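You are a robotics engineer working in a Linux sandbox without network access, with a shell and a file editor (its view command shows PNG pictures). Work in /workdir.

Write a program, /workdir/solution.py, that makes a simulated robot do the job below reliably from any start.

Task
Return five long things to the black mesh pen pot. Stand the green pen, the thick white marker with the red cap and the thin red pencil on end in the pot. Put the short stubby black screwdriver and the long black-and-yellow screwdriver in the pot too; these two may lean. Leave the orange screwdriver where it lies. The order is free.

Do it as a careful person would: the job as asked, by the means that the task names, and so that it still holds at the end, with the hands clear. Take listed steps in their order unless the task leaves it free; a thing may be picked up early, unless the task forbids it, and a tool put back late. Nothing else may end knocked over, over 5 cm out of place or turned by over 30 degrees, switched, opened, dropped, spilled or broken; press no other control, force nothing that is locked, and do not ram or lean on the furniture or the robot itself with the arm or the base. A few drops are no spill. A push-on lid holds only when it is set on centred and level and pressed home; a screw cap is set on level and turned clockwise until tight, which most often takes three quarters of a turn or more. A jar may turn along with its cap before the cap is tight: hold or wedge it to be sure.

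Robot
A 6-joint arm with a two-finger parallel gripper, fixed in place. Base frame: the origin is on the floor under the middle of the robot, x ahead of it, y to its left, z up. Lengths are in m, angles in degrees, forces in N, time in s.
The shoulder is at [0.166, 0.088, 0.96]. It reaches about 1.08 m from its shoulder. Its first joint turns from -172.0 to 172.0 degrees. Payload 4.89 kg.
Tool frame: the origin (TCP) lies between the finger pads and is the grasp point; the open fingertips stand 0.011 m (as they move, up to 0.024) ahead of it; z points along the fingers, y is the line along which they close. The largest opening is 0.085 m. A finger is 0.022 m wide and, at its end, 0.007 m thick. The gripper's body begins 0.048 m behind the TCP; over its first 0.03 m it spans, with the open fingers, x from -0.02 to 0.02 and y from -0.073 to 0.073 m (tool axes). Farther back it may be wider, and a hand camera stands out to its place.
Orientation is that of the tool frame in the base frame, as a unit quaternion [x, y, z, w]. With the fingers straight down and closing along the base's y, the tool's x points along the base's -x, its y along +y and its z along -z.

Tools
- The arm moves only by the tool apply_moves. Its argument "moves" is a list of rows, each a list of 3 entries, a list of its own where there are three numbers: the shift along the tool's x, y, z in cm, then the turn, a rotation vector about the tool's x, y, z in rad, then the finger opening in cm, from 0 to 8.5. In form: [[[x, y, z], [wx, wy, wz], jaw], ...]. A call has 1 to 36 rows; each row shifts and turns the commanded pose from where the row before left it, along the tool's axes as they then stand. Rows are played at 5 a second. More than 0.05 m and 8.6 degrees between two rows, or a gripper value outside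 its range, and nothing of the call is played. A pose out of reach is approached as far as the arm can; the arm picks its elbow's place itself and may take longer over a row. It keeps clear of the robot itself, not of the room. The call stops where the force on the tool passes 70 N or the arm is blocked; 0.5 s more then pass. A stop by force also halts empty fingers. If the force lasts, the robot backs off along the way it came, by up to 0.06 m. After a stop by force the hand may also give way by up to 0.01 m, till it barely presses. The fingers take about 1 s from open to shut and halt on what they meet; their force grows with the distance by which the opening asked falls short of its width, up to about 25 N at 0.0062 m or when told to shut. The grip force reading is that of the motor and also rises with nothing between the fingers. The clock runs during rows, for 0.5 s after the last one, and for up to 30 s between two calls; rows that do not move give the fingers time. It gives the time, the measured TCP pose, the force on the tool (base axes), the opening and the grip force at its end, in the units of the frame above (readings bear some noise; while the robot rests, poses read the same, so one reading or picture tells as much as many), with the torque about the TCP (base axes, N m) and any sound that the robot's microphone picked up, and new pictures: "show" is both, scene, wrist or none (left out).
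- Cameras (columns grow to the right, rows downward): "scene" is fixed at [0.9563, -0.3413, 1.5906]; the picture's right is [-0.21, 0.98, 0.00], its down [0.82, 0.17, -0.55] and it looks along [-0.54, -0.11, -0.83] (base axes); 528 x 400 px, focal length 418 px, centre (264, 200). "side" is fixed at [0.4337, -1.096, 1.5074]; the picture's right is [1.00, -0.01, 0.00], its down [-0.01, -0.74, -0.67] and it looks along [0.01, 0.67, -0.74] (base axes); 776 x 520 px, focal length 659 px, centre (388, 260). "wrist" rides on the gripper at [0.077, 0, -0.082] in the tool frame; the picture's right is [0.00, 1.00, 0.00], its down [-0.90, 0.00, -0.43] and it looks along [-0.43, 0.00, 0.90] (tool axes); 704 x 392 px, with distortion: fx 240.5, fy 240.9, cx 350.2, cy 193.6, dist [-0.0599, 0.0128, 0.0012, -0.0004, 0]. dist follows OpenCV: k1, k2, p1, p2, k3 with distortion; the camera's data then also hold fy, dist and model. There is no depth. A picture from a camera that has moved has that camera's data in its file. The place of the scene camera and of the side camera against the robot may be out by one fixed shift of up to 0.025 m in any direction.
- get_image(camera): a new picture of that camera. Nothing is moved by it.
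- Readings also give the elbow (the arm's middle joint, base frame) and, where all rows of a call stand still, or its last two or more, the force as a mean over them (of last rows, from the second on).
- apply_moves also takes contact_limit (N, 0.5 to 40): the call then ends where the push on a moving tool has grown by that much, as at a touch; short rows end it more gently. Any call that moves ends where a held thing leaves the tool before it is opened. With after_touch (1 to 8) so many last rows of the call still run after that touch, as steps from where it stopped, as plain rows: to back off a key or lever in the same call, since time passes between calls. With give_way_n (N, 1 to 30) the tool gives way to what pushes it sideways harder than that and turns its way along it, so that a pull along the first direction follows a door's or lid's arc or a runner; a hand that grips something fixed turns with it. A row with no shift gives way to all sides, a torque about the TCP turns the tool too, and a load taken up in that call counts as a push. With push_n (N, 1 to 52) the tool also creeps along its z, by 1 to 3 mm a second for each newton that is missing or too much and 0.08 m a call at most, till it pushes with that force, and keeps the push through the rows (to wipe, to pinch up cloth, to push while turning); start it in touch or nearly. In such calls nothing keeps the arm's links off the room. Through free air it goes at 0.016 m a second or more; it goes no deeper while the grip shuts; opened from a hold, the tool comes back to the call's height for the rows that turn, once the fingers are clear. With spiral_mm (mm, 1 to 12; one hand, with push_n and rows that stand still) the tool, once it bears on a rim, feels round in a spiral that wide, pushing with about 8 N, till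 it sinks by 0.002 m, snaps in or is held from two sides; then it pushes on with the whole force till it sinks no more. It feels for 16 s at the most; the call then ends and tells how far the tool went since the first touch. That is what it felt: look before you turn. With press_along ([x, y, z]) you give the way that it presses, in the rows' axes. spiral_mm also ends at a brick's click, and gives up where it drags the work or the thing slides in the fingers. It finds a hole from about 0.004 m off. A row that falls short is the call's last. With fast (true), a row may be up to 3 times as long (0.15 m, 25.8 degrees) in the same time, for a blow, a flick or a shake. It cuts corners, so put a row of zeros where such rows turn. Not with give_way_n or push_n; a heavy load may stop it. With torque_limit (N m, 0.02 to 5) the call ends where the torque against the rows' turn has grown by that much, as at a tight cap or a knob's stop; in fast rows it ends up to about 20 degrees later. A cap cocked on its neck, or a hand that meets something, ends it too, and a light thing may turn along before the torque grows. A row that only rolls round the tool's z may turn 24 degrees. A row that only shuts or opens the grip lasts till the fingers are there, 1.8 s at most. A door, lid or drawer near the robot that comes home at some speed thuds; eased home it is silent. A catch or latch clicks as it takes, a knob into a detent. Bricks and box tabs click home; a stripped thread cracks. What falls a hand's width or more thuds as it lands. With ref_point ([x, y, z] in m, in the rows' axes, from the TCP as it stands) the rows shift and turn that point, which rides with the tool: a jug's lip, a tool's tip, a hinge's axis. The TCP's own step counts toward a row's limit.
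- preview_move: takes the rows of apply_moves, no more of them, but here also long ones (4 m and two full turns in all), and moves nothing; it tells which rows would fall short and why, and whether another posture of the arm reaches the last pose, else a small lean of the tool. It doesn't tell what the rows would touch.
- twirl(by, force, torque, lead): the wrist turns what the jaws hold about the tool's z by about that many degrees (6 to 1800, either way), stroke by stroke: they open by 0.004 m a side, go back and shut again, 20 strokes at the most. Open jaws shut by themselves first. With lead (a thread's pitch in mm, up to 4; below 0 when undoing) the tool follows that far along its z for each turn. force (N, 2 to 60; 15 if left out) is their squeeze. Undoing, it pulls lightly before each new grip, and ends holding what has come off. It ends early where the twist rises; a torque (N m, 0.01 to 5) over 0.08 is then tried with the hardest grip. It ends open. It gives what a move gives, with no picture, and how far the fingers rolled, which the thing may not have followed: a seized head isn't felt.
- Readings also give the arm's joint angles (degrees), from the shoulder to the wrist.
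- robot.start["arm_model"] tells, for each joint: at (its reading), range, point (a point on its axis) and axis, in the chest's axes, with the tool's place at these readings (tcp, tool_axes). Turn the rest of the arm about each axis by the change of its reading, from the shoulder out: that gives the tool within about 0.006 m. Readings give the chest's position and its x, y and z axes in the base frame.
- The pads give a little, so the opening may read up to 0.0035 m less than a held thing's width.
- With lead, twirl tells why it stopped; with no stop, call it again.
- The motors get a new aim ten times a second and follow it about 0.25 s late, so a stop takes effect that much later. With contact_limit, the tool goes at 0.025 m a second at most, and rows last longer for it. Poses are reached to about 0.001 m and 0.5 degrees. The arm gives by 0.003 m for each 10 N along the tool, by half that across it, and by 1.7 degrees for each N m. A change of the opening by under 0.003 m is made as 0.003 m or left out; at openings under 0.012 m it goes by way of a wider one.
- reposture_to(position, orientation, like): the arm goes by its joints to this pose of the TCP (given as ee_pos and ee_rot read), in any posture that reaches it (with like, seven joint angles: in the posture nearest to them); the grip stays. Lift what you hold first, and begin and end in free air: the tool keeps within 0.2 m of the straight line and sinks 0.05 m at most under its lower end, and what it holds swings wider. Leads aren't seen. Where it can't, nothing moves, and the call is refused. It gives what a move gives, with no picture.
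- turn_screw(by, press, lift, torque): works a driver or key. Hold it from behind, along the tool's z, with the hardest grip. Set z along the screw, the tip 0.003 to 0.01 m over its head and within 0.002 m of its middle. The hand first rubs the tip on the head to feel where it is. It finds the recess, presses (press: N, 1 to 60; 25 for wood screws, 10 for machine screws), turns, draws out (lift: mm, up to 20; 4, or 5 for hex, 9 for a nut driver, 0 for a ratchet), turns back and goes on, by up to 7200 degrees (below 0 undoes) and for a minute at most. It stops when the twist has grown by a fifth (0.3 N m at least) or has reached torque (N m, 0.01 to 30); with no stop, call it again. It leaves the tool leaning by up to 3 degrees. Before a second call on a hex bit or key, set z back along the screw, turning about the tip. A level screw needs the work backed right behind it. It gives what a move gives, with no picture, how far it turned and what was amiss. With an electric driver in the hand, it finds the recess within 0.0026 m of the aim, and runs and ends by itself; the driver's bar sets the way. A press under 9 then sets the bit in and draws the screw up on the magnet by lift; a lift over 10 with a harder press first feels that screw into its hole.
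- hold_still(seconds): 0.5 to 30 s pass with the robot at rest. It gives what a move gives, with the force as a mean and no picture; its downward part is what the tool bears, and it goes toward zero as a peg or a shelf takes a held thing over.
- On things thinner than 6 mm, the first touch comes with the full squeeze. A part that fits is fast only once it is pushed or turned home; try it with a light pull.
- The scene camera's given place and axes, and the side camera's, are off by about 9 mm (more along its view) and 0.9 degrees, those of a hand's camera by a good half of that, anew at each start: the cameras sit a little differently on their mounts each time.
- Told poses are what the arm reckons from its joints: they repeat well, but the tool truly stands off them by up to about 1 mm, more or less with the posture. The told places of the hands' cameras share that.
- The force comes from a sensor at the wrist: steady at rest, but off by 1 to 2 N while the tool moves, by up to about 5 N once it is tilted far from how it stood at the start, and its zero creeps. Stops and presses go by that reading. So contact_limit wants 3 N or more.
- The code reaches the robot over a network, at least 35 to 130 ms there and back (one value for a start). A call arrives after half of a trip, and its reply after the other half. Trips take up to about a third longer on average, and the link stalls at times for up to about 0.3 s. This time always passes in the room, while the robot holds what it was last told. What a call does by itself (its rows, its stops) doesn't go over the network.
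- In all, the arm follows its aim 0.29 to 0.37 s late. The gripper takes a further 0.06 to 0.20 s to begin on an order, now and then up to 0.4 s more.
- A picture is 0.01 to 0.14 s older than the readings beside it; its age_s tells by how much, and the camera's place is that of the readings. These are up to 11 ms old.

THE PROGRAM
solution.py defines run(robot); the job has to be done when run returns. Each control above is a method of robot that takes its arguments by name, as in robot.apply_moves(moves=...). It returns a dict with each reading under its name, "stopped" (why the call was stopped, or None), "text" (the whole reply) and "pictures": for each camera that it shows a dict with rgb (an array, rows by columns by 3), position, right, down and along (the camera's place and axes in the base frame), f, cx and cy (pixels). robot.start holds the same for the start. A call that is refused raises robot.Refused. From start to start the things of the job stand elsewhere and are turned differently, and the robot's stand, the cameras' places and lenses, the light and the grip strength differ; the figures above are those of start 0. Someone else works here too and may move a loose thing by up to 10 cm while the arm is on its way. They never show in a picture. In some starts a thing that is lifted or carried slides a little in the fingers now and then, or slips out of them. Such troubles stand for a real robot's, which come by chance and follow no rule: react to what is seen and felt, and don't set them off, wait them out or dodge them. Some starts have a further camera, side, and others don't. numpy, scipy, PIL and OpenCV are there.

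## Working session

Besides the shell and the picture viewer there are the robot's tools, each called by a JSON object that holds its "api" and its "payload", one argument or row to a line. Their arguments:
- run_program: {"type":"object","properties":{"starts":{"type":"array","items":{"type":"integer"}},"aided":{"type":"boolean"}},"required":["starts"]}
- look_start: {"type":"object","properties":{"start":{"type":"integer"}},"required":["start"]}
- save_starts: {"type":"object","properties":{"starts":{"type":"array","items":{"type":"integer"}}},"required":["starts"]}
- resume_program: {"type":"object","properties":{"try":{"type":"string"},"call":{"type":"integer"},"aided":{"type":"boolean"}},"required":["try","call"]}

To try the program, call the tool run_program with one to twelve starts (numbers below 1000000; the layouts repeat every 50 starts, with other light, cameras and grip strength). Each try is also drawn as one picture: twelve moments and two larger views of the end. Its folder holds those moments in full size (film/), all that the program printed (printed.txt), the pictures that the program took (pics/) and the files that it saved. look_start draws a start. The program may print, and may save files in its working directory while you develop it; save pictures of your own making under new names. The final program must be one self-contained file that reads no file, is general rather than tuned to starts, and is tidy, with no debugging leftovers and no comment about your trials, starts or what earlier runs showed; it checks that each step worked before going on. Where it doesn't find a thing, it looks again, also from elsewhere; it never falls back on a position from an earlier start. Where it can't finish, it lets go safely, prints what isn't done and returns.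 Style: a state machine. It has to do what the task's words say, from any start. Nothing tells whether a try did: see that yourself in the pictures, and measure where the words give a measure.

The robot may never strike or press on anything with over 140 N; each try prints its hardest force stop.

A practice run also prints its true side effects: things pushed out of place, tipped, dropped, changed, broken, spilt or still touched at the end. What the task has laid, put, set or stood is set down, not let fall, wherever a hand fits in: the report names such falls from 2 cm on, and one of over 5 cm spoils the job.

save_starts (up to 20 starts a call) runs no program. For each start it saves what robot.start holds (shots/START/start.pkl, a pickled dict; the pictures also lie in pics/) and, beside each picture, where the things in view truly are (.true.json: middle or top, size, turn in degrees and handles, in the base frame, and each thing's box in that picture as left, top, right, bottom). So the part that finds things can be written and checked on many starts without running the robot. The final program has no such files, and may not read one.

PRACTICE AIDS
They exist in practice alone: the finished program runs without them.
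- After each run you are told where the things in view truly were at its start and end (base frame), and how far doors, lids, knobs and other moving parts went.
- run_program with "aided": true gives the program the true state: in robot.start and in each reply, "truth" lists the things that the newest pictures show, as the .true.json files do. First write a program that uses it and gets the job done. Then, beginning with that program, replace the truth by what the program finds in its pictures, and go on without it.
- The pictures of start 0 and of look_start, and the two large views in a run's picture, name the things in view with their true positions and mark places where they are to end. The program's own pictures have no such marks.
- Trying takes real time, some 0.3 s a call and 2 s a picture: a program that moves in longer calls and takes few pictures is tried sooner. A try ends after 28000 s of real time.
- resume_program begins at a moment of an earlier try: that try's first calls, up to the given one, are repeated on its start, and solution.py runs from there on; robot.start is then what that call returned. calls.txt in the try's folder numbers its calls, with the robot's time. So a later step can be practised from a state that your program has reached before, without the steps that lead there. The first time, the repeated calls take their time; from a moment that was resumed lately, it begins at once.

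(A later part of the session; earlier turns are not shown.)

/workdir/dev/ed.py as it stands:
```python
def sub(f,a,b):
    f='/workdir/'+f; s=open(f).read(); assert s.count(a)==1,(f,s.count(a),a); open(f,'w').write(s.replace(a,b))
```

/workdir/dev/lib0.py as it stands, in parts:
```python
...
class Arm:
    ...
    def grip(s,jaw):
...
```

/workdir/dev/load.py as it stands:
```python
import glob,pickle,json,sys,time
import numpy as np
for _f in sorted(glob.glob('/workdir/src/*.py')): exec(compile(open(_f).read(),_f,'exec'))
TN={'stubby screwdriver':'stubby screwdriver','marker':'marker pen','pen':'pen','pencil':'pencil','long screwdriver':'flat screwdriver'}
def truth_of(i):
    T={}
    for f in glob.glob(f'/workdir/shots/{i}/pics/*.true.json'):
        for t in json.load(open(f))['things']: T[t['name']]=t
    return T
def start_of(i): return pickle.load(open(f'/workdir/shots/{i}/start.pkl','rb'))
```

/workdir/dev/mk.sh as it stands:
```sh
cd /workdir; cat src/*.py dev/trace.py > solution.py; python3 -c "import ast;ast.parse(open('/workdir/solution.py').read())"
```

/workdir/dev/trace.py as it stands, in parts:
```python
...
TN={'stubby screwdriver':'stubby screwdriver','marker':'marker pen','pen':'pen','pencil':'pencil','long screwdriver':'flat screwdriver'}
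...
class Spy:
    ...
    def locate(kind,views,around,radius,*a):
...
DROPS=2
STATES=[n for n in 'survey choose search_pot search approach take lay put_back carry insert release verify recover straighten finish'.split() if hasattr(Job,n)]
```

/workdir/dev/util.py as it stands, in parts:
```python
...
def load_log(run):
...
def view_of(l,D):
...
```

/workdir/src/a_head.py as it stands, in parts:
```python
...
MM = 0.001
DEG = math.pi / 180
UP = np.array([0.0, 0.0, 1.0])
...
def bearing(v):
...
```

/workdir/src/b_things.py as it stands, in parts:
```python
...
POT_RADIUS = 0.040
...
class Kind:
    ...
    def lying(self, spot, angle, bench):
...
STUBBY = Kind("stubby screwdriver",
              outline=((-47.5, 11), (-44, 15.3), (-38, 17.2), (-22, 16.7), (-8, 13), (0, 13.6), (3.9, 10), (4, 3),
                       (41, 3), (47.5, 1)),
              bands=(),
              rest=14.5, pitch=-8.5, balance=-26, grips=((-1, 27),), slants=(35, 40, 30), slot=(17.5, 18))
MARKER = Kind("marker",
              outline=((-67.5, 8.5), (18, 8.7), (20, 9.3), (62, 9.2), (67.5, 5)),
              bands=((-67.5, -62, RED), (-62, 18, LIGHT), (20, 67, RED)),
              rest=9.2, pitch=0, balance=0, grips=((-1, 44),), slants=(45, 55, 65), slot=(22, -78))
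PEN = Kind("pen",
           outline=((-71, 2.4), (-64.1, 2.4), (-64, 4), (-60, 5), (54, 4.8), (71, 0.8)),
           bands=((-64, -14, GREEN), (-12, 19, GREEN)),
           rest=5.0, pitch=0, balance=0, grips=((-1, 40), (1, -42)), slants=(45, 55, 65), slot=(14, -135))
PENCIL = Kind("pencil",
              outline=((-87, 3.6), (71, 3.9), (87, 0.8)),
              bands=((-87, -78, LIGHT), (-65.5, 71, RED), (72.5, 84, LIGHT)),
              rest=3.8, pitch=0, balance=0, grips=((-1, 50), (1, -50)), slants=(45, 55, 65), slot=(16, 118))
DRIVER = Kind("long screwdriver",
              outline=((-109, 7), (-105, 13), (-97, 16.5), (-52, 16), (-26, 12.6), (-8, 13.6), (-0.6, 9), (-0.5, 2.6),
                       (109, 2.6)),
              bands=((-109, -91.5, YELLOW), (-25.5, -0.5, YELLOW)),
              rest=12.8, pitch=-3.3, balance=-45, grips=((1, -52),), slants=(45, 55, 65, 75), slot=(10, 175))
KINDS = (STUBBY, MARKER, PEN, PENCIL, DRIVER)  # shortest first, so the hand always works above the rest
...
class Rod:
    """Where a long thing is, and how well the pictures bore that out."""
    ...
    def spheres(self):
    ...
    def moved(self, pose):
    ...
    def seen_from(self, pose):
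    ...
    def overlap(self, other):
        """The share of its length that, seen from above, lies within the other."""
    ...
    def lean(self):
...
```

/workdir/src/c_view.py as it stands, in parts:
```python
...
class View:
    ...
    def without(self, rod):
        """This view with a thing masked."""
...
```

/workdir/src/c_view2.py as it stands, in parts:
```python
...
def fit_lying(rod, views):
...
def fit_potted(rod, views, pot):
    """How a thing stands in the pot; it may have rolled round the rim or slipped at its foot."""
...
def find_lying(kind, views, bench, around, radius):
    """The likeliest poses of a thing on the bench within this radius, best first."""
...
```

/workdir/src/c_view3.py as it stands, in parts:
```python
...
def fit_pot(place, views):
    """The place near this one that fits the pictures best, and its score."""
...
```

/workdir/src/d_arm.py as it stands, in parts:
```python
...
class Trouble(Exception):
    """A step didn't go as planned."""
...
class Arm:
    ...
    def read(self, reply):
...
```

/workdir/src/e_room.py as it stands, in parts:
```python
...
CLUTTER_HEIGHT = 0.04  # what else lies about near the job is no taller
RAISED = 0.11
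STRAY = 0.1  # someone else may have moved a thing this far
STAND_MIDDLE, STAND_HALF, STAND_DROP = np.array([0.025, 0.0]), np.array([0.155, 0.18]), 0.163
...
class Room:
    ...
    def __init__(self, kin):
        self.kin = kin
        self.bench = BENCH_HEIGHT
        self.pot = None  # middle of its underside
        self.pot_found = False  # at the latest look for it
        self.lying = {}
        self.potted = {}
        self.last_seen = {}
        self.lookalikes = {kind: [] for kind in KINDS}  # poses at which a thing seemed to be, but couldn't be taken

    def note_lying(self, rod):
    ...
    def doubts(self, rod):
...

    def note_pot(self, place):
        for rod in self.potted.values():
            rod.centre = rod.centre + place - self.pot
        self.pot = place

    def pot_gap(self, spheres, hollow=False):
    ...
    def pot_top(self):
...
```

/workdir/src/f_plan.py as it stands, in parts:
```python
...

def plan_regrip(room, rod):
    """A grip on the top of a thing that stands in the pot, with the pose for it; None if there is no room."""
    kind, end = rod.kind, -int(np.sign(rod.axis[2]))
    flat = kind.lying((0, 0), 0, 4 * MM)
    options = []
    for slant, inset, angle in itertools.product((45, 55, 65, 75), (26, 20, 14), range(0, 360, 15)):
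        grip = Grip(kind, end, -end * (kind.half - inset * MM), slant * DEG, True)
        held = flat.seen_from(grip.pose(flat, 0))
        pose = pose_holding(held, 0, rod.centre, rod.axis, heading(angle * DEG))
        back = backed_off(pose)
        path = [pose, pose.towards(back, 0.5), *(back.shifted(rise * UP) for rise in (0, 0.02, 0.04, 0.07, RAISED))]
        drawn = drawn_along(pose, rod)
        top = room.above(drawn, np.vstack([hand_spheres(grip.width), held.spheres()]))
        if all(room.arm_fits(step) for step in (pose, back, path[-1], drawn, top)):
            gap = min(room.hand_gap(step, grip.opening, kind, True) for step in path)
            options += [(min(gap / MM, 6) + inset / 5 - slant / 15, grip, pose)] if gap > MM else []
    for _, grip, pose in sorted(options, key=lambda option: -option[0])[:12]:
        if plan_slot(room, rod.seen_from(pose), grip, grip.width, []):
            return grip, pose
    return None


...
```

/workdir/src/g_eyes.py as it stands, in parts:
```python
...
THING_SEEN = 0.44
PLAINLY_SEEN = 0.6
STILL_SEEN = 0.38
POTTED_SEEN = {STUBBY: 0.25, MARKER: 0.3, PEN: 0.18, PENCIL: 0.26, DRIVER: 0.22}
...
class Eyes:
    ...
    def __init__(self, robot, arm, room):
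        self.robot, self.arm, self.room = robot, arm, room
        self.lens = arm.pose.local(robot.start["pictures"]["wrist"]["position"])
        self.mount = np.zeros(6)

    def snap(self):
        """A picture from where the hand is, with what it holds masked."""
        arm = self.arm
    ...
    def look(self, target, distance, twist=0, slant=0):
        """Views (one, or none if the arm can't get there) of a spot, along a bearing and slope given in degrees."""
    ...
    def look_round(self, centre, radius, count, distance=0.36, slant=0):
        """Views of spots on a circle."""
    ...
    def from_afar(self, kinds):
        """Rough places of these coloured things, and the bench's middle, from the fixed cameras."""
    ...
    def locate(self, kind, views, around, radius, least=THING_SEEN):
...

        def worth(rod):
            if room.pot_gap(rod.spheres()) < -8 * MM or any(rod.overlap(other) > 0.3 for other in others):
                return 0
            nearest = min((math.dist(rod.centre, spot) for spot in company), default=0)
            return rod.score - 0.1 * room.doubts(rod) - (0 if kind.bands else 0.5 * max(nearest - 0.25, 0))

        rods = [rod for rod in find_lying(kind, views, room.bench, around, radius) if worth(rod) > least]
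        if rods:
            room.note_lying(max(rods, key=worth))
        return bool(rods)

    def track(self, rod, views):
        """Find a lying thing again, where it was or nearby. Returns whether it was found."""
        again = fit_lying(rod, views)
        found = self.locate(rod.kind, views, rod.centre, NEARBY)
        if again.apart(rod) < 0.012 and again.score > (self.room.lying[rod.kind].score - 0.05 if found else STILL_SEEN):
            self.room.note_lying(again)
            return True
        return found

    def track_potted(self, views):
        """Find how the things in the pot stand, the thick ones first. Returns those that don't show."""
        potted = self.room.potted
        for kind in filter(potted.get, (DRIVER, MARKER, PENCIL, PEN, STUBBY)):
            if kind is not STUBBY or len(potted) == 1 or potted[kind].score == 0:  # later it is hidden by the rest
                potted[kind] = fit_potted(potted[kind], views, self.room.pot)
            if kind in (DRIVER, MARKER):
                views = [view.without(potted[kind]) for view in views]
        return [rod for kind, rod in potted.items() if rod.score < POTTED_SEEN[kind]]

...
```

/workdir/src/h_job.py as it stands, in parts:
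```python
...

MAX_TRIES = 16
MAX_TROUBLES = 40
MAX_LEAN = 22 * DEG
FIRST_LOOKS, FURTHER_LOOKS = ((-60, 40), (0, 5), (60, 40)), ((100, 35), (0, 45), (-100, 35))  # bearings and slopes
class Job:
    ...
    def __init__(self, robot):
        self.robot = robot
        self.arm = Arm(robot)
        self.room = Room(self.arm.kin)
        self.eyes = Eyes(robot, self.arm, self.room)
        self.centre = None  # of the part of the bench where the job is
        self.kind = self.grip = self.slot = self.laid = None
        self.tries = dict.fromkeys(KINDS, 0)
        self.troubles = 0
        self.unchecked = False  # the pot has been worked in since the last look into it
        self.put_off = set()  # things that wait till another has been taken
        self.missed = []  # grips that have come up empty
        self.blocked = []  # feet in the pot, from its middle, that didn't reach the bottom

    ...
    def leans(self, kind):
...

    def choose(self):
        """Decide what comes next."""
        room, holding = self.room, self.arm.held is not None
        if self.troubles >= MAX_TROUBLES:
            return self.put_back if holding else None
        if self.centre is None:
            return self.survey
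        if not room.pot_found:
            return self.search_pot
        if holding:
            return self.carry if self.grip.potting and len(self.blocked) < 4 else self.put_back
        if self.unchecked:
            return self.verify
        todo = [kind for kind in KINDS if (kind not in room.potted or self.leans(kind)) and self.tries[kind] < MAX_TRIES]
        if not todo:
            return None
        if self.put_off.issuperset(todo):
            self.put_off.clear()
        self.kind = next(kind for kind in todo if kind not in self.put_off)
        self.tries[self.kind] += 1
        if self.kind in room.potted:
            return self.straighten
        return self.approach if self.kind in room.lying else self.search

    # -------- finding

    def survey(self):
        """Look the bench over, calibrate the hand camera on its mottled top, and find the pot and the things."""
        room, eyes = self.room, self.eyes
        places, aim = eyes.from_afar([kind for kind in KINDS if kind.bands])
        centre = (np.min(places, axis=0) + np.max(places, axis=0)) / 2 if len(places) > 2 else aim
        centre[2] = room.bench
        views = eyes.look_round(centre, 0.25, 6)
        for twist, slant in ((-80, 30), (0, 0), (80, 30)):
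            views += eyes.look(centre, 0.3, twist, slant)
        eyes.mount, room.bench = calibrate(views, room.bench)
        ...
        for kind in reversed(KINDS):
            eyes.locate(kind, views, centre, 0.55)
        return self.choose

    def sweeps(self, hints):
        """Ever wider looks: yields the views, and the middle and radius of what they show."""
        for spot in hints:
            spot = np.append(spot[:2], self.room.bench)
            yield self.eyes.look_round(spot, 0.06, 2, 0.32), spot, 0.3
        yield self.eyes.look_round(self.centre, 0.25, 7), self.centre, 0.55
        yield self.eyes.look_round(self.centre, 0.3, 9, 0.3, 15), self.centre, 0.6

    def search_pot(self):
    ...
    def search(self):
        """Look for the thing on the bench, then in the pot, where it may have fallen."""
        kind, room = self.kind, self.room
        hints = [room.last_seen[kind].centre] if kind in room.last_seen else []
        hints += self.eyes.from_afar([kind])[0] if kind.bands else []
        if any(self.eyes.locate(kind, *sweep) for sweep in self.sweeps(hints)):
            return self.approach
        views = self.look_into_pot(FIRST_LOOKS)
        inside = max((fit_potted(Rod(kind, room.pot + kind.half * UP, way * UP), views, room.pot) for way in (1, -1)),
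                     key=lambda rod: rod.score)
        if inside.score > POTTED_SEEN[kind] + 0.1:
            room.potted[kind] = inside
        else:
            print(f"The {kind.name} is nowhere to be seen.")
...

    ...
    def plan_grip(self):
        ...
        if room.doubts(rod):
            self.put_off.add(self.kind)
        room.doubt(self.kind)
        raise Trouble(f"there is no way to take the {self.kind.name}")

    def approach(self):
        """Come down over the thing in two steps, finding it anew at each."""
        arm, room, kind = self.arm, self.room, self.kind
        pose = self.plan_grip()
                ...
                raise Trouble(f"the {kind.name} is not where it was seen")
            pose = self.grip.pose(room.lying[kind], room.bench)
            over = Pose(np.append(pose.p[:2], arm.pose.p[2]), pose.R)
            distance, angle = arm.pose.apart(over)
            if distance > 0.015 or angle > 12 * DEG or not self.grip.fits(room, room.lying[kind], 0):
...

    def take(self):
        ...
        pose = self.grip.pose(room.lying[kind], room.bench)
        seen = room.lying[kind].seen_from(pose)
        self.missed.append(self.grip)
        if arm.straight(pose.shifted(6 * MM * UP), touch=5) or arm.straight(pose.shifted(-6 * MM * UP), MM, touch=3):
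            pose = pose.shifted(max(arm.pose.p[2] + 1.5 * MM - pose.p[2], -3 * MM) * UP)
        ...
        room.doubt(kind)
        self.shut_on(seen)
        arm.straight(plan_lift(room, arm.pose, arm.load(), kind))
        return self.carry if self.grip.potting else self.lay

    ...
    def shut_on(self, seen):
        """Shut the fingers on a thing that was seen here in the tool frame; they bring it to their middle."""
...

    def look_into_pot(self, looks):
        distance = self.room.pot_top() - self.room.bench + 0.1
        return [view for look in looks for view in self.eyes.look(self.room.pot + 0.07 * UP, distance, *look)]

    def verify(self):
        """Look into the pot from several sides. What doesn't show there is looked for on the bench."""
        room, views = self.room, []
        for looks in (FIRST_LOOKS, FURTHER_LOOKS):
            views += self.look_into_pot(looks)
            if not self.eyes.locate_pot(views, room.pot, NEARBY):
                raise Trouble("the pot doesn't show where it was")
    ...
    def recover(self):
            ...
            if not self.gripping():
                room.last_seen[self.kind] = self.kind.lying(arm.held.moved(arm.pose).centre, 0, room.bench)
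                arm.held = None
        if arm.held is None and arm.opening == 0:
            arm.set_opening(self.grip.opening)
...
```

View /workdir/dev/a.png

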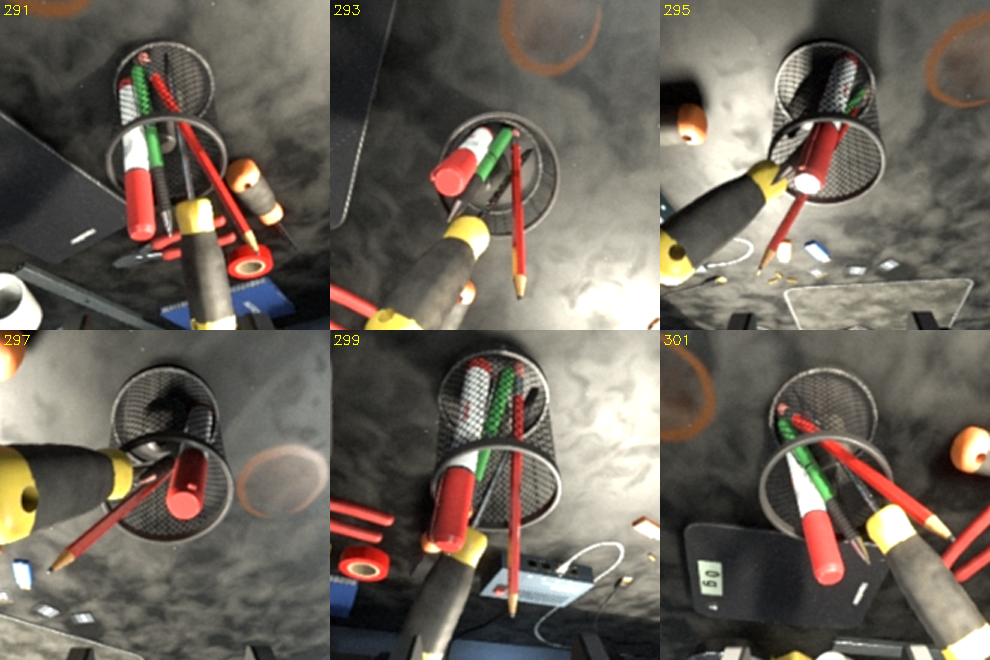

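```bash
cd /workdir && cat > dev/t_fallen.py <<'E'
exec(open('/workdir/dev/util.py').read())
import re
S={'stub':STUBBY,'mark':MARKER,'pen':PEN,'pncl':PENCIL,'drvr':DRIVER}; ims=[]
for f in sorted(glob.glob('/workdir/runs/%s*/trace.txt'%sys.argv[1])):
    run=f.split('/')[-2]; D=load_log(run)
    for m in re.finditer(r'^ *(\d+) .*TEST DROP (\w+)',open(f).read(),re.M):
        n,kind=int(m[1]),S[m[2]]; ls=[l for l in D['log'] if l['n']>n and l['state']=='verify'][:3]
        vs=[view_of(l,D) for l in ls]; pot=fit_pot(ls[-1]['pot'],vs)[0]; t=ls[-1]['truth'].get(TN[kind.name])
        fits=[fit_potted(Rod(kind,pot+kind.half*UP,w*UP),vs,pot) for w in (1,-1)]
        print(run,m[2],['%.2f lean %.0f err %.0f'%(r.score,r.lean()/DEG,np.linalg.norm(r.centre-t['centre'])*1000 if t else -1) for r in fits],t and (np.round(t['centre']-pot,3),t['tilt']))
E
python3 dev/t_fallen.py 019
```

```text
019_start50 pncl ['0.69 lean 35 err 3', '0.54 lean 35 err 3'] (array([-0.004, -0.014,  0.075]), 59)
019_start50 drvr ['0.07 lean 22 err 15', '0.41 lean 33 err 5'] (array([-0.003,  0.037,  0.097]), 104)
019_start51 pen ['0.50 lean 34 err 1', '0.20 lean 20 err 42'] (array([-0.005, -0.009,  0.064]), 57)
019_start51 drvr ['0.09 lean 6 err 12', '0.32 lean 8 err 7'] (array([-0.005,  0.005,  0.111]), 78)
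019_start52 pen ['0.25 lean 12 err 21', '0.53 lean 34 err 2'] (array([-0.003,  0.002,  0.062]), 80)
019_start52 drvr ['0.04 lean 22 err 37', '0.31 lean 37 err 4'] (array([ 0.019, -0.026,  0.1  ]), 57)
019_start53 mark ['0.69 lean 31 err 3', '0.33 lean 14 err 3'] (array([-0.005,  0.002,  0.067]), 81)
019_start53 pen ['0.47 lean 32 err 3', '0.14 lean 24 err 3'] (array([-0.003,  0.014,  0.066]), 57)
019_start54 mark ['0.70 lean 31 err 1', '0.26 lean 32 err 8'] (array([0.005, 0.003, 0.064]), 102)
019_start54 pen ['0.43 lean 36 err 3', '0.20 lean 34 err 5'] (array([-0.001, -0.009,  0.061]), 56)
019_start55 stub ['0.22 lean 5 err 14', '0.27 lean 9 err 32'] (array([-0.016, -0.009,  0.048]), 100)
019_start55 drvr ['0.03 lean 20 err 59', '0.25 lean 27 err 5'] (array([-0.004, -0.032,  0.099]), 62)
```

```bash
cd /workdir && python3 - <<'E'
exec(open('dev/ed.py').read())
import re
# room
sub('src/e_room.py','''RAISED = 0.11
''','''JOB_RADIUS = 0.55  # nothing of the job is farther from its centre
RAISED = 0.11
''')
sub('src/e_room.py','''        self.pot = None  # middle of its underside
''','''        self.centre = None  # of the part of the bench where the job is
        self.pot = None  # middle of its underside
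''')
sub('src/e_room.py','''    def note_pot(self, place):
''','''    def note_lost(self, rod):
        """A thing has left the fingers here. Over the pot, it is taken to have fallen in; returns whether it is."""
        kind = rod.kind
        self.last_seen[kind] = kind.lying(rod.centre, bearing(rod.axis), self.bench)
        if math.dist(rod.centre[:2], self.pot[:2]) < 2 * POT_RADIUS and rod.centre[2] > self.bench + CLUTTER_HEIGHT:
            self.potted[kind] = Rod(kind, self.pot + kind.half * UP, math.copysign(1, rod.axis[2]) * UP)
        return kind in self.potted

    def note_pot(self, place):
''')
# eyes
sub('src/g_eyes.py','''PLAINLY_SEEN = 0.6
''','')
sub('src/g_eyes.py','''        self.mount = np.zeros(6)
''','''        self.mount = np.zeros(6)
        self.first_views = []
        self.without = {}  # the first views with a thing masked, once it is known where it lay
''')
sub('src/g_eyes.py','''        def worth(rod):
            if room.pot_gap(rod.spheres()) < -8 * MM or any(rod.overlap(other) > 0.3 for other in others):
                return 0
            nearest = min((math.dist(rod.centre, spot) for spot in company), default=0)
            return rod.score - 0.1 * room.doubts(rod) - (0 if kind.bands else 0.5 * max(nearest - 0.25, 0))

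        rods = [rod for rod in find_lying(kind, views, room.bench, around, radius) if worth(rod) > least]
        if rods:
            room.note_lying(max(rods, key=worth))
        return bool(rods)
''','''        def worth(rod):
            if (rod.score < least or math.dist(rod.centre, room.centre) > JOB_RADIUS
                    or room.pot_gap(rod.spheres()) < -8 * MM or any(rod.overlap(other) > 0.3 for other in others)):
                return 0
            there_before = max(fit_lying(rod, self.without.get(kind, [])).score - 0.2, 0)
            lonely = 0 if kind.bands else max(min(math.dist(rod.centre, spot) for spot in company) - 0.25, 0)
            return rod.score - there_before - 0.5 * lonely - 0.1 * room.doubts(rod)

        rods = find_lying(kind, views, room.bench, around, radius)
        worths = [worth(rod) for rod in rods]
        if max(worths, default=0) <= least:
            return False
        room.note_lying(rods[np.argmax(worths)])
        return True

    def note_taken(self, rod):
        """A thing has been taken from here, so whatever else looked like it at first is something else."""
        self.without[rod.kind] = [view.without(rod) for view in self.without.get(rod.kind, self.first_views)]
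''')
sub('src/g_eyes.py','''        return [rod for kind, rod in potted.items() if rod.score < POTTED_SEEN[kind]]''','''        return {kind for kind, rod in potted.items() if rod.score < POTTED_SEEN[kind]}''')
# plan
sub('src/f_plan.py','''def plan_regrip(room, rod):
    """A grip on the top of a thing that stands in the pot, with the pose for it; None if there is no room."""
''','''def plan_regrip(room, rod, tried):
    """A grip on the top of a thing that stands in the pot, with the pose for it; None if there is no room.

    It shuns the poses that have been tried.
    """
''')
sub('src/f_plan.py','''            options += [(min(gap / MM, 6) + inset / 5 - slant / 15, grip, pose)] if gap > MM else []
''','''            repeats = sum(distance < 0.02 and swivel < 30 * DEG for distance, swivel in map(pose.apart, tried))
            options += [(min(gap / MM, 6) + inset / 5 - slant / 15 - 3 * repeats, grip, pose)] if gap > MM else []
''')
# job
f='src/h_job.py'
sub(f,'''        self.centre = None  # of the part of the bench where the job is
''','')
s=open(f).read().replace('self.centre','self.room.centre'); open(f,'w').write(s)
sub(f,'''MAX_TRIES = 16
''','''MAX_TRIES = 16
MAX_REGRIPS = 4
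''')
sub(f,'''        self.troubles = 0
''','''        self.regrips = {kind: [] for kind in KINDS}  # poses at which it was tried to take a thing out of the pot
        self.troubles = 0
''')
sub(f,'''        self.put_off = set()''','''        self.unsure = set()  # things that should be in the pot, but may be on the bench
        self.put_off = set()''')
sub(f,'''    def choose(self):
''','''    def wanted(self, kind):
        if kind in self.room.potted:
            return self.leans(kind) and len(self.regrips[kind]) < MAX_REGRIPS and self.tries[kind] < MAX_TRIES // 2
        return self.tries[kind] < MAX_TRIES

    def choose(self):
''')
sub(f,'''        if self.room.centre is None:''','''        if room.centre is None:''')
sub(f,'''        todo = [kind for kind in KINDS if (kind not in room.potted or self.leans(kind)) and self.tries[kind] < MAX_TRIES]
''','''        if self.unsure:
            self.kind = self.unsure.pop()
            return self.search
        todo = list(filter(self.wanted, KINDS))
''')
sub(f,'''        self.room.centre = np.append(centre[:2], room.bench)
''','''        eyes.first_views, room.centre = views, np.append(centre[:2], room.bench)
''')
sub(f,'''            eyes.locate(kind, views, centre, 0.55)''','''            eyes.locate(kind, views, centre, JOB_RADIUS)''')
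sub(f,'''        for spot in hints:
            spot = np.append(spot[:2], self.room.bench)
            yield self.eyes.look_round(spot, 0.06, 2, 0.32), spot, 0.3
        yield self.eyes.look_round(self.room.centre, 0.25, 7), self.room.centre, 0.55
        yield self.eyes.look_round(self.room.centre, 0.3, 9, 0.3, 15), self.room.centre, 0.6
''','''        centre, look_round = self.room.centre, self.eyes.look_round
        for spot in hints:
            spot = np.append(spot[:2], self.room.bench)
            if math.dist(spot, centre) < JOB_RADIUS:
                yield look_round(spot, 0.06, 2, 0.32), spot, 0.3
        yield look_round(centre, 0.25, 7), centre, JOB_RADIUS
        yield look_round(centre, 0.3, 9, 0.3, 15), centre, JOB_RADIUS
''')
sub(f,'''        """Look for the thing on the bench, then in the pot, where it may have fallen."""
        kind, room = self.kind, self.room
        hints = [room.last_seen[kind].centre] if kind in room.last_seen else []
        hints += self.eyes.from_afar([kind])[0] if kind.bands else []
        if any(self.eyes.locate(kind, *sweep) for sweep in self.sweeps(hints)):
            return self.approach
        views = self.look_into_pot(FIRST_LOOKS)
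        inside = max((fit_potted(Rod(kind, room.pot + kind.half * UP, way * UP), views, room.pot) for way in (1, -1)),
                     key=lambda rod: rod.score)
        if inside.score > POTTED_SEEN[kind] + 0.1:
            room.potted[kind] = inside
''','''        """Look for the thing on the bench. If it seems to be in the pot, it has to show more plainly here."""
        kind, room = self.kind, self.room
        inside = room.potted.get(kind)
        least = max(THING_SEEN, inside.score + 0.15) if inside else THING_SEEN
        last = inside or room.last_seen.get(kind)
        hints = ([last.centre] if last else []) + (self.eyes.from_afar([kind])[0] if kind.bands else [])
        if any(self.eyes.locate(kind, *sweep, least) for sweep in self.sweeps(hints)):
            room.potted.pop(kind, None)
            return self.choose if inside else self.approach
        return self.choose if inside else self.search_in_pot

    def search_in_pot(self):
        """The thing isn't on the bench; it may have fallen into the pot."""
        kind, room = self.kind, self.room
        views = self.look_into_pot(FIRST_LOOKS, max(room.pot_top() - room.bench, 2 * kind.half))
        inside = max((fit_potted(Rod(kind, room.pot + kind.half * UP, way * UP), views, room.pot) for way in (1, -1)),
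                     key=lambda rod: rod.score)
        if inside.score > POTTED_SEEN[kind]:
            room.potted[kind], self.unchecked = inside, True
''')
sub(f,'''        seen = room.lying[kind].seen_from(pose)
        self.missed.append(self.grip)
''','''        rod = room.lying[kind]
        seen = rod.seen_from(pose)
        self.missed.append(self.grip)
''')
sub(f,'''        pose = self.grip.pose(room.lying[kind], room.bench)
        rod = room.lying[kind]
''','''        rod = room.lying[kind]
        pose = self.grip.pose(rod, room.bench)
''')
sub(f,'''        self.shut_on(seen)
''','''        self.shut_on(seen)
        self.eyes.note_taken(rod)
''')
sub(f,'''        self.tries[self.kind] += 1
        plan = plan_regrip(room, rod)
        if plan is None:
            self.put_off.add(self.kind)
            raise Trouble(f"there is no way to take the {self.kind.name} where it stands")
        self.grip, pose = plan
''','''        self.put_off.add(self.kind)
        plan = plan_regrip(room, rod, self.regrips[self.kind])
        if plan is None:
            raise Trouble(f"there is no way to take the {self.kind.name} where it stands")
        self.grip, pose = plan
        self.regrips[self.kind].append(pose)
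''')
sub(f,'''    def look_into_pot(self, looks):
        distance = self.room.pot_top() - self.room.bench + 0.1
        return [view for look in looks for view in self.eyes.look(self.room.pot + 0.07 * UP, distance, *look)]
''','''    def look_into_pot(self, looks, height):
        """Views into the pot from above things of this height."""
        return [view for look in looks for view in self.eyes.look(self.room.pot + 0.07 * UP, height + 0.1, *look)]
''')
sub(f,'''        """Look into the pot from several sides. What doesn't show there is looked for on the bench."""''','''        """Look into the pot from several sides. What doesn't show there will be looked for on the bench."""''')
sub(f,'''            views += self.look_into_pot(looks)
''','''            views += self.look_into_pot(looks, room.pot_top() - room.bench)
''')
sub(f,'''        views += self.eyes.look_round(self.room.centre, 0.22, 5) if hidden else []
        for rod in hidden:
            if self.eyes.locate(rod.kind, views, room.pot, 0.5, THING_SEEN if rod.kind.bands else PLAINLY_SEEN):
                del room.potted[rod.kind]
        self.unchecked = False
''','''        self.unsure |= hidden
        self.unchecked = False
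''')
sub(f,'''                room.last_seen[self.kind] = self.kind.lying(arm.held.moved(arm.pose).centre, 0, room.bench)
                arm.held = None
''','''                if room.note_lost(arm.held.moved(arm.pose)):
                    self.unchecked = True
                    self.unsure.add(self.kind)
                arm.held = None
''')
sub(f,"aside @ (self.room.centre - room.pot)","aside @ (room.centre - room.pot)")
sub('dev/trace.py',"'survey choose search_pot search ","'survey choose search_pot search search_in_pot ")
E
grep -n "self.without\|\.without" src/*.py; sh dev/mk.sh
```

```text
src/g_eyes.py:19:        self.without = {}  # the first views with a thing masked, once it is known where it lay
src/g_eyes.py:25:        return view if arm.held is None else view.without(arm.held.moved(arm.pose))
src/g_eyes.py:75:            there_before = max(fit_lying(rod, self.without.get(kind, [])).score - 0.2, 0)
src/g_eyes.py:88:        self.without[rod.kind] = [view.without(rod) for view in self.without.get(rod.kind, self.first_views)]
src/g_eyes.py:106:                views = [view.without(potted[kind]) for view in views]
```

```bash
cd /workdir && sed -i 's/self\.without/self.before/g' src/g_eyes.py && python3 - <<'E'
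exec(open('dev/ed.py').read())
sub('src/h_job.py',"if inside.score > POTTED_SEEN[kind]:","if inside.score > POTTED_SEEN[kind] + 0.1:")
E
sh dev/mk.sh
```

```text
(no output)
```

{"api": "run_program", "payload": {
  "starts": [51,53,54,55,56,57],
  "aided": true
}}

```text
start 51: the program ran to its end; ended at 541 s after 292 calls; force stops 0; side effects: none; picture: runs/020_start51/film.png
truly, at the start (base frame, m): pen middle [0.59, -0.389, 0.755], turned -111.0 degrees; pen pot middle [0.295, -0.73, 0.799], turned -68.0 degrees; marker pen middle [0.714, -0.385, 0.759], turned 81.0 degrees; pencil middle [0.454, -0.322, 0.754], turned 2.0 degrees; stubby screwdriver middle [0.313, -0.421, 0.766], turned -103.0 degrees; flat screwdriver middle [0.3, -0.574, 0.765], turned 163.0 degrees
truly, at the end (base frame, m): pen middle [0.273, -0.715, 0.824], turned 116.0 degrees; pen pot middle [0.296, -0.732, 0.799], turned -68.0 degrees; marker pen middle [0.284, -0.752, 0.821], turned -57.0 degrees; pencil middle [0.315, -0.707, 0.839], turned 58.0 degrees; stubby screwdriver middle [0.305, -0.749, 0.802], turned -36.0 degrees; flat screwdriver middle [0.309, -0.753, 0.853], turned 119.0 degrees; memory card middle [0.598, -0.678, 0.751], turned -140.0 degrees; memory card middle [0.604, -0.728, 0.751], turned 162.0 degrees; spare drive middle [0.6, -0.788, 0.751], turned -156.0 degrees; blue backup stick middle [0.537, -0.775, 0.754], turned -70.0 degrees; brass spacer middle [0.615, -0.832, 0.753], turned -20.0 degrees; brass spacer middle [0.593, -0.847, 0.753], turned -75.0 degrees; orange rescue stick middle [0.527, -0.822, 0.754], turned -105.0 degrees; brass spacer middle [0.612, -0.862, 0.753], turned -160.0 degrees; right arrow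 key middle [0.84, -0.743, 0.762], slid to -0.0 (shut 0.0, open 0.002); down arrow key middle [0.856, -0.732, 0.762], slid to -0.0 (shut 0.0, open 0.002)
truly, parts that move: left arrow key slides from 0 (shut) to 2 (open) mm: -0 at the start, -0 to -0 on the way, -0 at the end; down arrow key slides from 0 (shut) to 2 (open) mm: -0 at the start, -0 to -0 on the way, -0 at the end; right Ctrl key slides from 0 (shut) to 2 (open) mm: -0 at the start, -0 to -0 on the way, -0 at the end; right arrow key slides from 0 (shut) to 2 (open) mm: -0 at the start, -0 to -0 on the way, -0 at the end; Alt Gr key slides from 0 (shut) to 2 (open) mm: -0 at the start, -0 to -0 on the way, -0 at the end; up arrow key slides from 0 (shut) to 2 (open) mm: -0 at the start, -0 to -0 on the way, -0 at the end; space bar slides from 0 (shut) to 2 (open) mm: -0 at the start, -0 to -0 on the way, -0 at the end; Slash key slides from 0 (shut) to 2 (open) mm: -0 at the start, -0 to -0 on the way, -0 at the end
insert: the fingers are empty
take: stopped in row 5: the held thing left the tool; the commanded pose is now the measured one
insert: the fingers are empty

start 53: the program ran to its end; ended at 578 s after 313 calls; force stops 0; side effects: none; picture: runs/020_start53/film.png
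truly, at the start (base frame, m): pen middle [0.343, 0.724, 0.755], turned -77.0 degrees; pen pot middle [0.617, 0.522, 0.799], turned 160.0 degrees; marker pen middle [0.423, 0.429, 0.759], turned 18.0 degrees; pencil middle [0.382, 0.557, 0.754], turned -111.0 degrees; stubby screwdriver middle [0.647, 0.387, 0.766], turned -38.0 degrees; flat screwdriver middle [0.535, 0.35, 0.765], turned -90.0 degrees
truly, at the end (base frame, m): pen middle [0.629, 0.5, 0.823], turned -32.0 degrees; pen pot middle [0.619, 0.525, 0.799], turned 160.0 degrees; marker pen middle [0.637, 0.511, 0.822], turned 69.0 degrees; pencil middle [0.589, 0.537, 0.839], turned -17.0 degrees; stubby screwdriver middle [0.628, 0.539, 0.801], turned -129.0 degrees; flat screwdriver middle [0.585, 0.505, 0.852], turned 28.0 degrees; blue backup stick middle [0.725, 0.637, 0.754], turned 20.0 degrees; cross screwdriver middle [0.885, 0.388, 0.765], turned -4.0 degrees; orange rescue stick middle [0.772, 0.627, 0.754], turned -15.0 degrees; parts scale middle [0.67, 0.19, 0.759], turned -90.0 degrees; white data plug at the switch middle [0.876, 0.565, 0.765], turned -90.0 degrees; pliers middle [0.852, 0.251, 0.758], turned -102.0 degrees; memory card middle [0.628, 0.698, 0.751], turned -50.0 degrees; memory card middle [0.678, 0.704, 0.751], turned -108.0 degrees; red power slider middle [0.94, 0.5, 0.783], slid to 0.011 (shut 0.0, open 0.011); spare drive middle [0.738, 0.7, 0.751], turned -66.0 degrees
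truly, parts that move: right Ctrl key slides from 0 (shut) to 2 (open) mm: -0 at the start, -0 to -0 on the way, -0 at the end; Alt Gr key slides from 0 (shut) to 2 (open) mm: -0 at the start, -0 to -0 on the way, -0 at the end; right Shift key slides from 0 (shut) to 2 (open) mm: -0 at the start, -0 to -0 on the way, -0 at the end; Slash key slides from 0 (shut) to 2 (open) mm: -0 at the start, -0 to -0 on the way, -0 at the end; full stop key slides from 0 (shut) to 2 (open) mm: -0 at the start, -0 to -0 on the way, -0 at the end; right arrow key slides from 0 (shut) to 2 (open) mm: -0 at the start, -0 to -0 on the way, -0 at the end; down arrow key slides from 0 (shut) to 2 (open) mm: -0 at the start, -0 to -0 on the way, -0 at the end; left arrow key slides from 0 (shut) to 2 (open) mm: -0 at the start, -0 to -0 on the way, -0 at the end
take: stopped in row 5: the held thing left the tool; the commanded pose is now the measured one
insert: the fingers are empty
insert: the fingers are empty
carry: stopped in row 18: the held thing left the tool; the commanded pose is now the measured one

start 54: the program ran to its end; ended at 843 s after 448 calls; force stops 0; side effects: none; picture: runs/020_start54/film.png
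truly, at the start (base frame, m): pen middle [0.719, -0.309, 0.755], turned 180.0 degrees; pen pot middle [0.373, -0.706, 0.799], turned 39.0 degrees; marker pen middle [0.686, -0.418, 0.759], turned 139.0 degrees; pencil middle [0.485, -0.342, 0.754], turned -25.0 degrees; stubby screwdriver middle [0.566, -0.453, 0.766], turned 104.0 degrees; flat screwdriver middle [0.3, -0.585, 0.765], turned 180.0 degrees
truly, at the end (base frame, m): pen middle [0.356, -0.689, 0.824], turned 115.0 degrees; pen pot middle [0.375, -0.71, 0.799], turned 39.0 degrees; marker pen middle [0.353, -0.719, 0.821], turned -120.0 degrees; pencil middle [0.394, -0.686, 0.839], turned 52.0 degrees; stubby screwdriver middle [0.385, -0.722, 0.801], turned 144.0 degrees; flat screwdriver middle [0.373, -0.671, 0.858], turned -97.0 degrees; parts scale middle [0.14, -0.72, 0.759], turned 180.0 degrees; parts scale tare button middle [0.085, -0.634, 0.769], slid to -0.0 (shut 0.0, open 0.002); pliers middle [0.2, -0.902, 0.758], turned 168.0 degrees; cross screwdriver middle [0.338, -0.935, 0.765], turned -94.0 degrees; empty tape core middle [0.2, -1.0, 0.759], turned 180.0 degrees; insulating tape middle [0.265, -1.015, 0.759], turned 180.0 degrees; red power slider middle [0.45, -0.99, 0.783], slid to 0.011 (shut 0.0, open 0.011); blue backup stick middle [0.587, -0.775, 0.754], turned -70.0 degrees; orange rescue stick middle [0.577, -0.822, 0.754], turned -105.0 degrees; white data plug at the switch middle [0.515, -0.926, 0.765], turned 180.0 degrees
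truly, parts that move: right arrow key slides from 0 (shut) to 2 (open) mm: -0 at the start, -0 to -0 on the way, -0 at the end; down arrow key slides from 0 (shut) to 2 (open) mm: -0 at the start, -0 to -0 on the way, -0 at the end; up arrow key slides from 0 (shut) to 2 (open) mm: -0 at the start, -0 to -0 on the way, -0 at the end; left arrow key slides from 0 (shut) to 2 (open) mm: -0 at the start, -0 to -0 on the way, -0 at the end; right Shift key slides from 0 (shut) to 2 (open) mm: -0 at the start, -0 to -0 on the way, -0 at the end; right Ctrl key slides from 0 (shut) to 2 (open) mm: -0 at the start, -0 to -0 on the way, -0 at the end; Alt Gr key slides from 0 (shut) to 2 (open) mm: -0 at the start, -0 to -0 on the way, -0 at the end; Slash key slides from 0 (shut) to 2 (open) mm: -0 at the start, -0 to -0 on the way, -0 at the end
lay: stopped in row 3: the held thing left the tool; the commanded pose is now the measured one
take: stopped in row 5: the held thing left the tool; the commanded pose is now the measured one
carry: stopped in row 15: the held thing left the tool; the commanded pose is now the measured one
insert: the fingers are empty
insert: the fingers are empty
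take: stopped in row 7: the held thing left the tool; the commanded pose is now the measured one

start 55: the program ran to its end; ended at 674 s after 327 calls; force stops 0; side effects: none; picture: runs/020_start55/film.png
truly, at the start (base frame, m): pen middle [0.835, -0.351, 0.755], turned 117.0 degrees; pen pot middle [0.343, -0.72, 0.799], turned -158.0 degrees; marker pen middle [0.713, -0.471, 0.759], turned 175.0 degrees; pencil middle [0.57, -0.355, 0.754], turned -51.0 degrees; stubby screwdriver middle [0.544, -0.61, 0.766], turned 101.0 degrees; flat screwdriver middle [0.348, -0.576, 0.765], turned -1.0 degrees; parts scale tare button middle [0.085, -0.634, 0.769], slid to -0.0 (shut 0.0, open 0.002); nut middle [-0.048, -0.648, 0.768], turned -180.0 degrees; nut middle [-0.092, -0.644, 0.768], turned -130.0 degrees; steel parts dish middle [-0.07, -0.66, 0.771], turned 180.0 degrees; nut middle [-0.074, -0.68, 0.768], turned -155.0 degrees; parts scale middle [0.14, -0.72, 0.759], turned 180.0 degrees
truly, at the end (base frame, m): pen middle [0.33, -0.695, 0.825], turned 97.0 degrees; pen pot middle [0.342, -0.721, 0.799], turned -158.0 degrees; marker pen middle [0.355, -0.73, 0.818], turned -104.0 degrees; pencil middle [0.352, -0.691, 0.84], turned 80.0 degrees; stubby screwdriver middle [0.325, -0.726, 0.799], turned -166.0 degrees; flat screwdriver middle [0.332, -0.735, 0.848], turned 72.0 degrees; blue backup stick middle [0.587, -0.775, 0.754], turned -70.0 degrees; orange rescue stick middle [0.577, -0.822, 0.754], turned -105.0 degrees; cross screwdriver middle [0.338, -0.935, 0.765], turned -94.0 degrees; white data plug at the switch middle [0.515, -0.926, 0.765], turned -180.0 degrees; memory card middle [0.648, -0.678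, 0.751], turned -140.0 degrees; parts scale middle [0.14, -0.72, 0.759], turned 180.0 degrees; memory card middle [0.654, -0.728, 0.751], turned 162.0 degrees; red power slider middle [0.45, -0.99, 0.783], slid to 0.011 (shut 0.0, open 0.011); pliers middle [0.201, -0.902, 0.758], turned 168.0 degrees; spare drive middle [0.65, -0.788, 0.751], turned -156.0 degrees
truly, parts that move: parts scale tare button slides from 0 (shut) to 2 (open) mm: -0 at the start, -0 to -0 on the way, -0 at the end; Alt Gr key slides from 0 (shut) to 2 (open) mm: -0 at the start, -0 to -0 on the way, -0 at the end; right Ctrl key slides from 0 (shut) to 2 (open) mm: -0 at the start, -0 to -0 on the way, -0 at the end; space bar slides from 0 (shut) to 2 (open) mm: -0 at the start, -0 to -0 on the way, -0 at the end; Comma key slides from 0 (shut) to 2 (open) mm: -0 at the start, -0 to -0 on the way, -0 at the end; M key slides from 0 (shut) to 2 (open) mm: -0 at the start, -0 to -0 on the way, -0 at the end; full stop key slides from 0 (shut) to 2 (open) mm: -0 at the start, -0 to -0 on the way, -0 at the end; N key slides from 0 (shut) to 2 (open) mm: -0 at the start, -0 to -0 on the way, -0 at the end
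insert: the fingers are empty
insert: the fingers are empty
straighten: there is no way to take the marker where it stands
straighten: there is no way to take the marker where it stands
straighten: there is no way to take the marker where it stands
straighten: there is no way to take the marker where it stands
straighten: there is no way to take the marker where it stands
straighten: there is no way to take the marker where it stands
straighten: there is no way to take the marker where it stands
Not done: the marker leans by 27 degrees.

start 56: the program ran to its end; ended at 607 s after 311 calls; force stops 0; side effects: none; picture: runs/020_start56/film.png
truly, at the start (base frame, m): pen middle [0.604, -0.37, 0.755], turned 27.0 degrees; pen pot middle [0.397, -0.765, 0.799], turned 161.0 degrees; marker pen middle [0.871, -0.468, 0.759], turned 130.0 degrees; pencil middle [0.385, -0.497, 0.754], turned -152.0 degrees; stubby screwdriver middle [0.231, -0.448, 0.766], turned 112.0 degrees; flat screwdriver middle [0.35, -0.585, 0.765], turned -180.0 degrees
truly, at the end (base frame, m): pen middle [0.378, -0.745, 0.824], turned 143.0 degrees; pen pot middle [0.39, -0.77, 0.799], turned 162.0 degrees; marker pen middle [0.368, -0.756, 0.822], turned -106.0 degrees; pencil middle [0.385, -0.741, 0.836], turned 137.0 degrees; stubby screwdriver middle [0.386, -0.771, 0.801], turned 119.0 degrees; flat screwdriver middle [0.423, -0.758, 0.86], turned 174.0 degrees; cross screwdriver middle [0.388, -0.935, 0.765], turned -94.0 degrees; blue backup stick middle [0.637, -0.775, 0.754], turned -70.0 degrees; parts scale middle [0.19, -0.72, 0.759], turned 180.0 degrees; orange rescue stick middle [0.627, -0.822, 0.754], turned -105.0 degrees; pliers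 middle [0.251, -0.902, 0.758], turned 168.0 degrees; white data plug at the switch middle [0.565, -0.926, 0.765], turned -180.0 degrees; red power slider middle [0.5, -0.99, 0.783], slid to 0.011 (shut 0.0, open 0.011); memory card middle [0.698, -0.678, 0.751], turned -140.0 degrees; parts scale tare button middle [0.135, -0.634, 0.769], slid to -0.0 (shut 0.0, open 0.002); memory card middle [0.704, -0.728, 0.751], turned 162.0 degrees
truly, parts that move: down arrow key slides from 0 (shut) to 2 (open) mm: -0 at the start, -0 to -0 on the way, -0 at the end; right arrow key slides from 0 (shut) to 2 (open) mm: -0 at the start, -0 to -0 on the way, -0 at the end; left arrow key slides from 0 (shut) to 2 (open) mm: -0 at the start, -0 to -0 on the way, -0 at the end; right Ctrl key slides from 0 (shut) to 2 (open) mm: -0 at the start, -0 to -0 on the way, -0 at the end; up arrow key slides from 0 (shut) to 2 (open) mm: -0 at the start, -0 to -0 on the way, -0 at the end; Alt Gr key slides from 0 (shut) to 2 (open) mm: -0 at the start, -0 to -0 on the way, -0 at the end; right Shift key slides from 0 (shut) to 2 (open) mm: -0 at the start, -0 to -0 on the way, -0 at the end; parts scale tare button slides from 0 (shut) to 2 (open) mm: -0 at the start, -0 to -0 on the way, -0 at the end
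insert: the fingers are empty
insert: the fingers are empty
insert: the long screwdriver didn't get to the bottom of the pot
insert: the long screwdriver didn't get to the bottom of the pot

start 57: the program ran to its end; ended at 542 s after 295 calls; force stops 0; side effects: none; picture: runs/020_start57/film.png
truly, at the start (base frame, m): pen middle [0.569, -0.431, 0.755], turned -92.0 degrees; pen pot middle [0.39, -0.812, 0.799], turned -67.0 degrees; marker pen middle [0.432, -0.431, 0.759], turned -15.0 degrees; pencil middle [0.364, -0.529, 0.754], turned 159.0 degrees; stubby screwdriver middle [0.177, -0.568, 0.766], turned -22.0 degrees; flat screwdriver middle [0.278, -0.708, 0.765], turned 83.0 degrees
truly, at the end (base frame, m): pen middle [0.378, -0.804, 0.825], turned 49.0 degrees; pen pot middle [0.39, -0.813, 0.799], turned -67.0 degrees; marker pen middle [0.369, -0.816, 0.821], turned -162.0 degrees; pencil middle [0.409, -0.788, 0.839], turned 60.0 degrees; stubby screwdriver middle [0.398, -0.827, 0.801], turned 121.0 degrees; flat screwdriver middle [0.384, -0.776, 0.859], turned -98.0 degrees; cross screwdriver middle [0.288, -0.985, 0.765], turned -94.0 degrees; pliers middle [0.151, -0.952, 0.758], turned 168.0 degrees; parts scale middle [0.09, -0.77, 0.759], turned 180.0 degrees; red power slider middle [0.4, -1.04, 0.783], slid to 0.011 (shut 0.0, open 0.011); white data plug at the switch middle [0.465, -0.976, 0.765], turned -180.0 degrees; orange rescue stick middle [0.527, -0.872, 0.754], turned -105.0 degrees; blue backup stick middle [0.537, -0.825, 0.754], turned -70.0 degrees; network switch middle [0.45, -1.023, 0.765], turned -180.0 degrees; parts scale tare button middle [0.035, -0.684, 0.769], slid to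 -0.0 (shut 0.0, open 0.002); insulating tape middle [0.215, -1.065, 0.759], turned 180.0 degrees
truly, parts that move: right Shift key slides from 0 (shut) to 2 (open) mm: -0 at the start, -0 to -0 on the way, -0 at the end; right Ctrl key slides from 0 (shut) to 2 (open) mm: -0 at the start, -0 to -0 on the way, -0 at the end; right arrow key slides from 0 (shut) to 2 (open) mm: -0 at the start, -0 to -0 on the way, -0 at the end; down arrow key slides from 0 (shut) to 2 (open) mm: -0 at the start, -0 to -0 on the way, -0 at the end; up arrow key slides from 0 (shut) to 2 (open) mm: -0 at the start, -0 to -0 on the way, -0 at the end; parts scale tare button slides from 0 (shut) to 2 (open) mm: -0 at the start, -0 to -0 on the way, -0 at the end; red power slider slides from 0 (shut) to 11 (open) mm: 11 at the start, 11 to 11 on the way, 11 at the end; Enter key slides from 0 (shut) to 2 (open) mm: -0 at the start, -0 to -0 on the way, -0 at the end
insert: the fingers are empty
insert: the fingers are empty
take: the fingers missed the pencil
```

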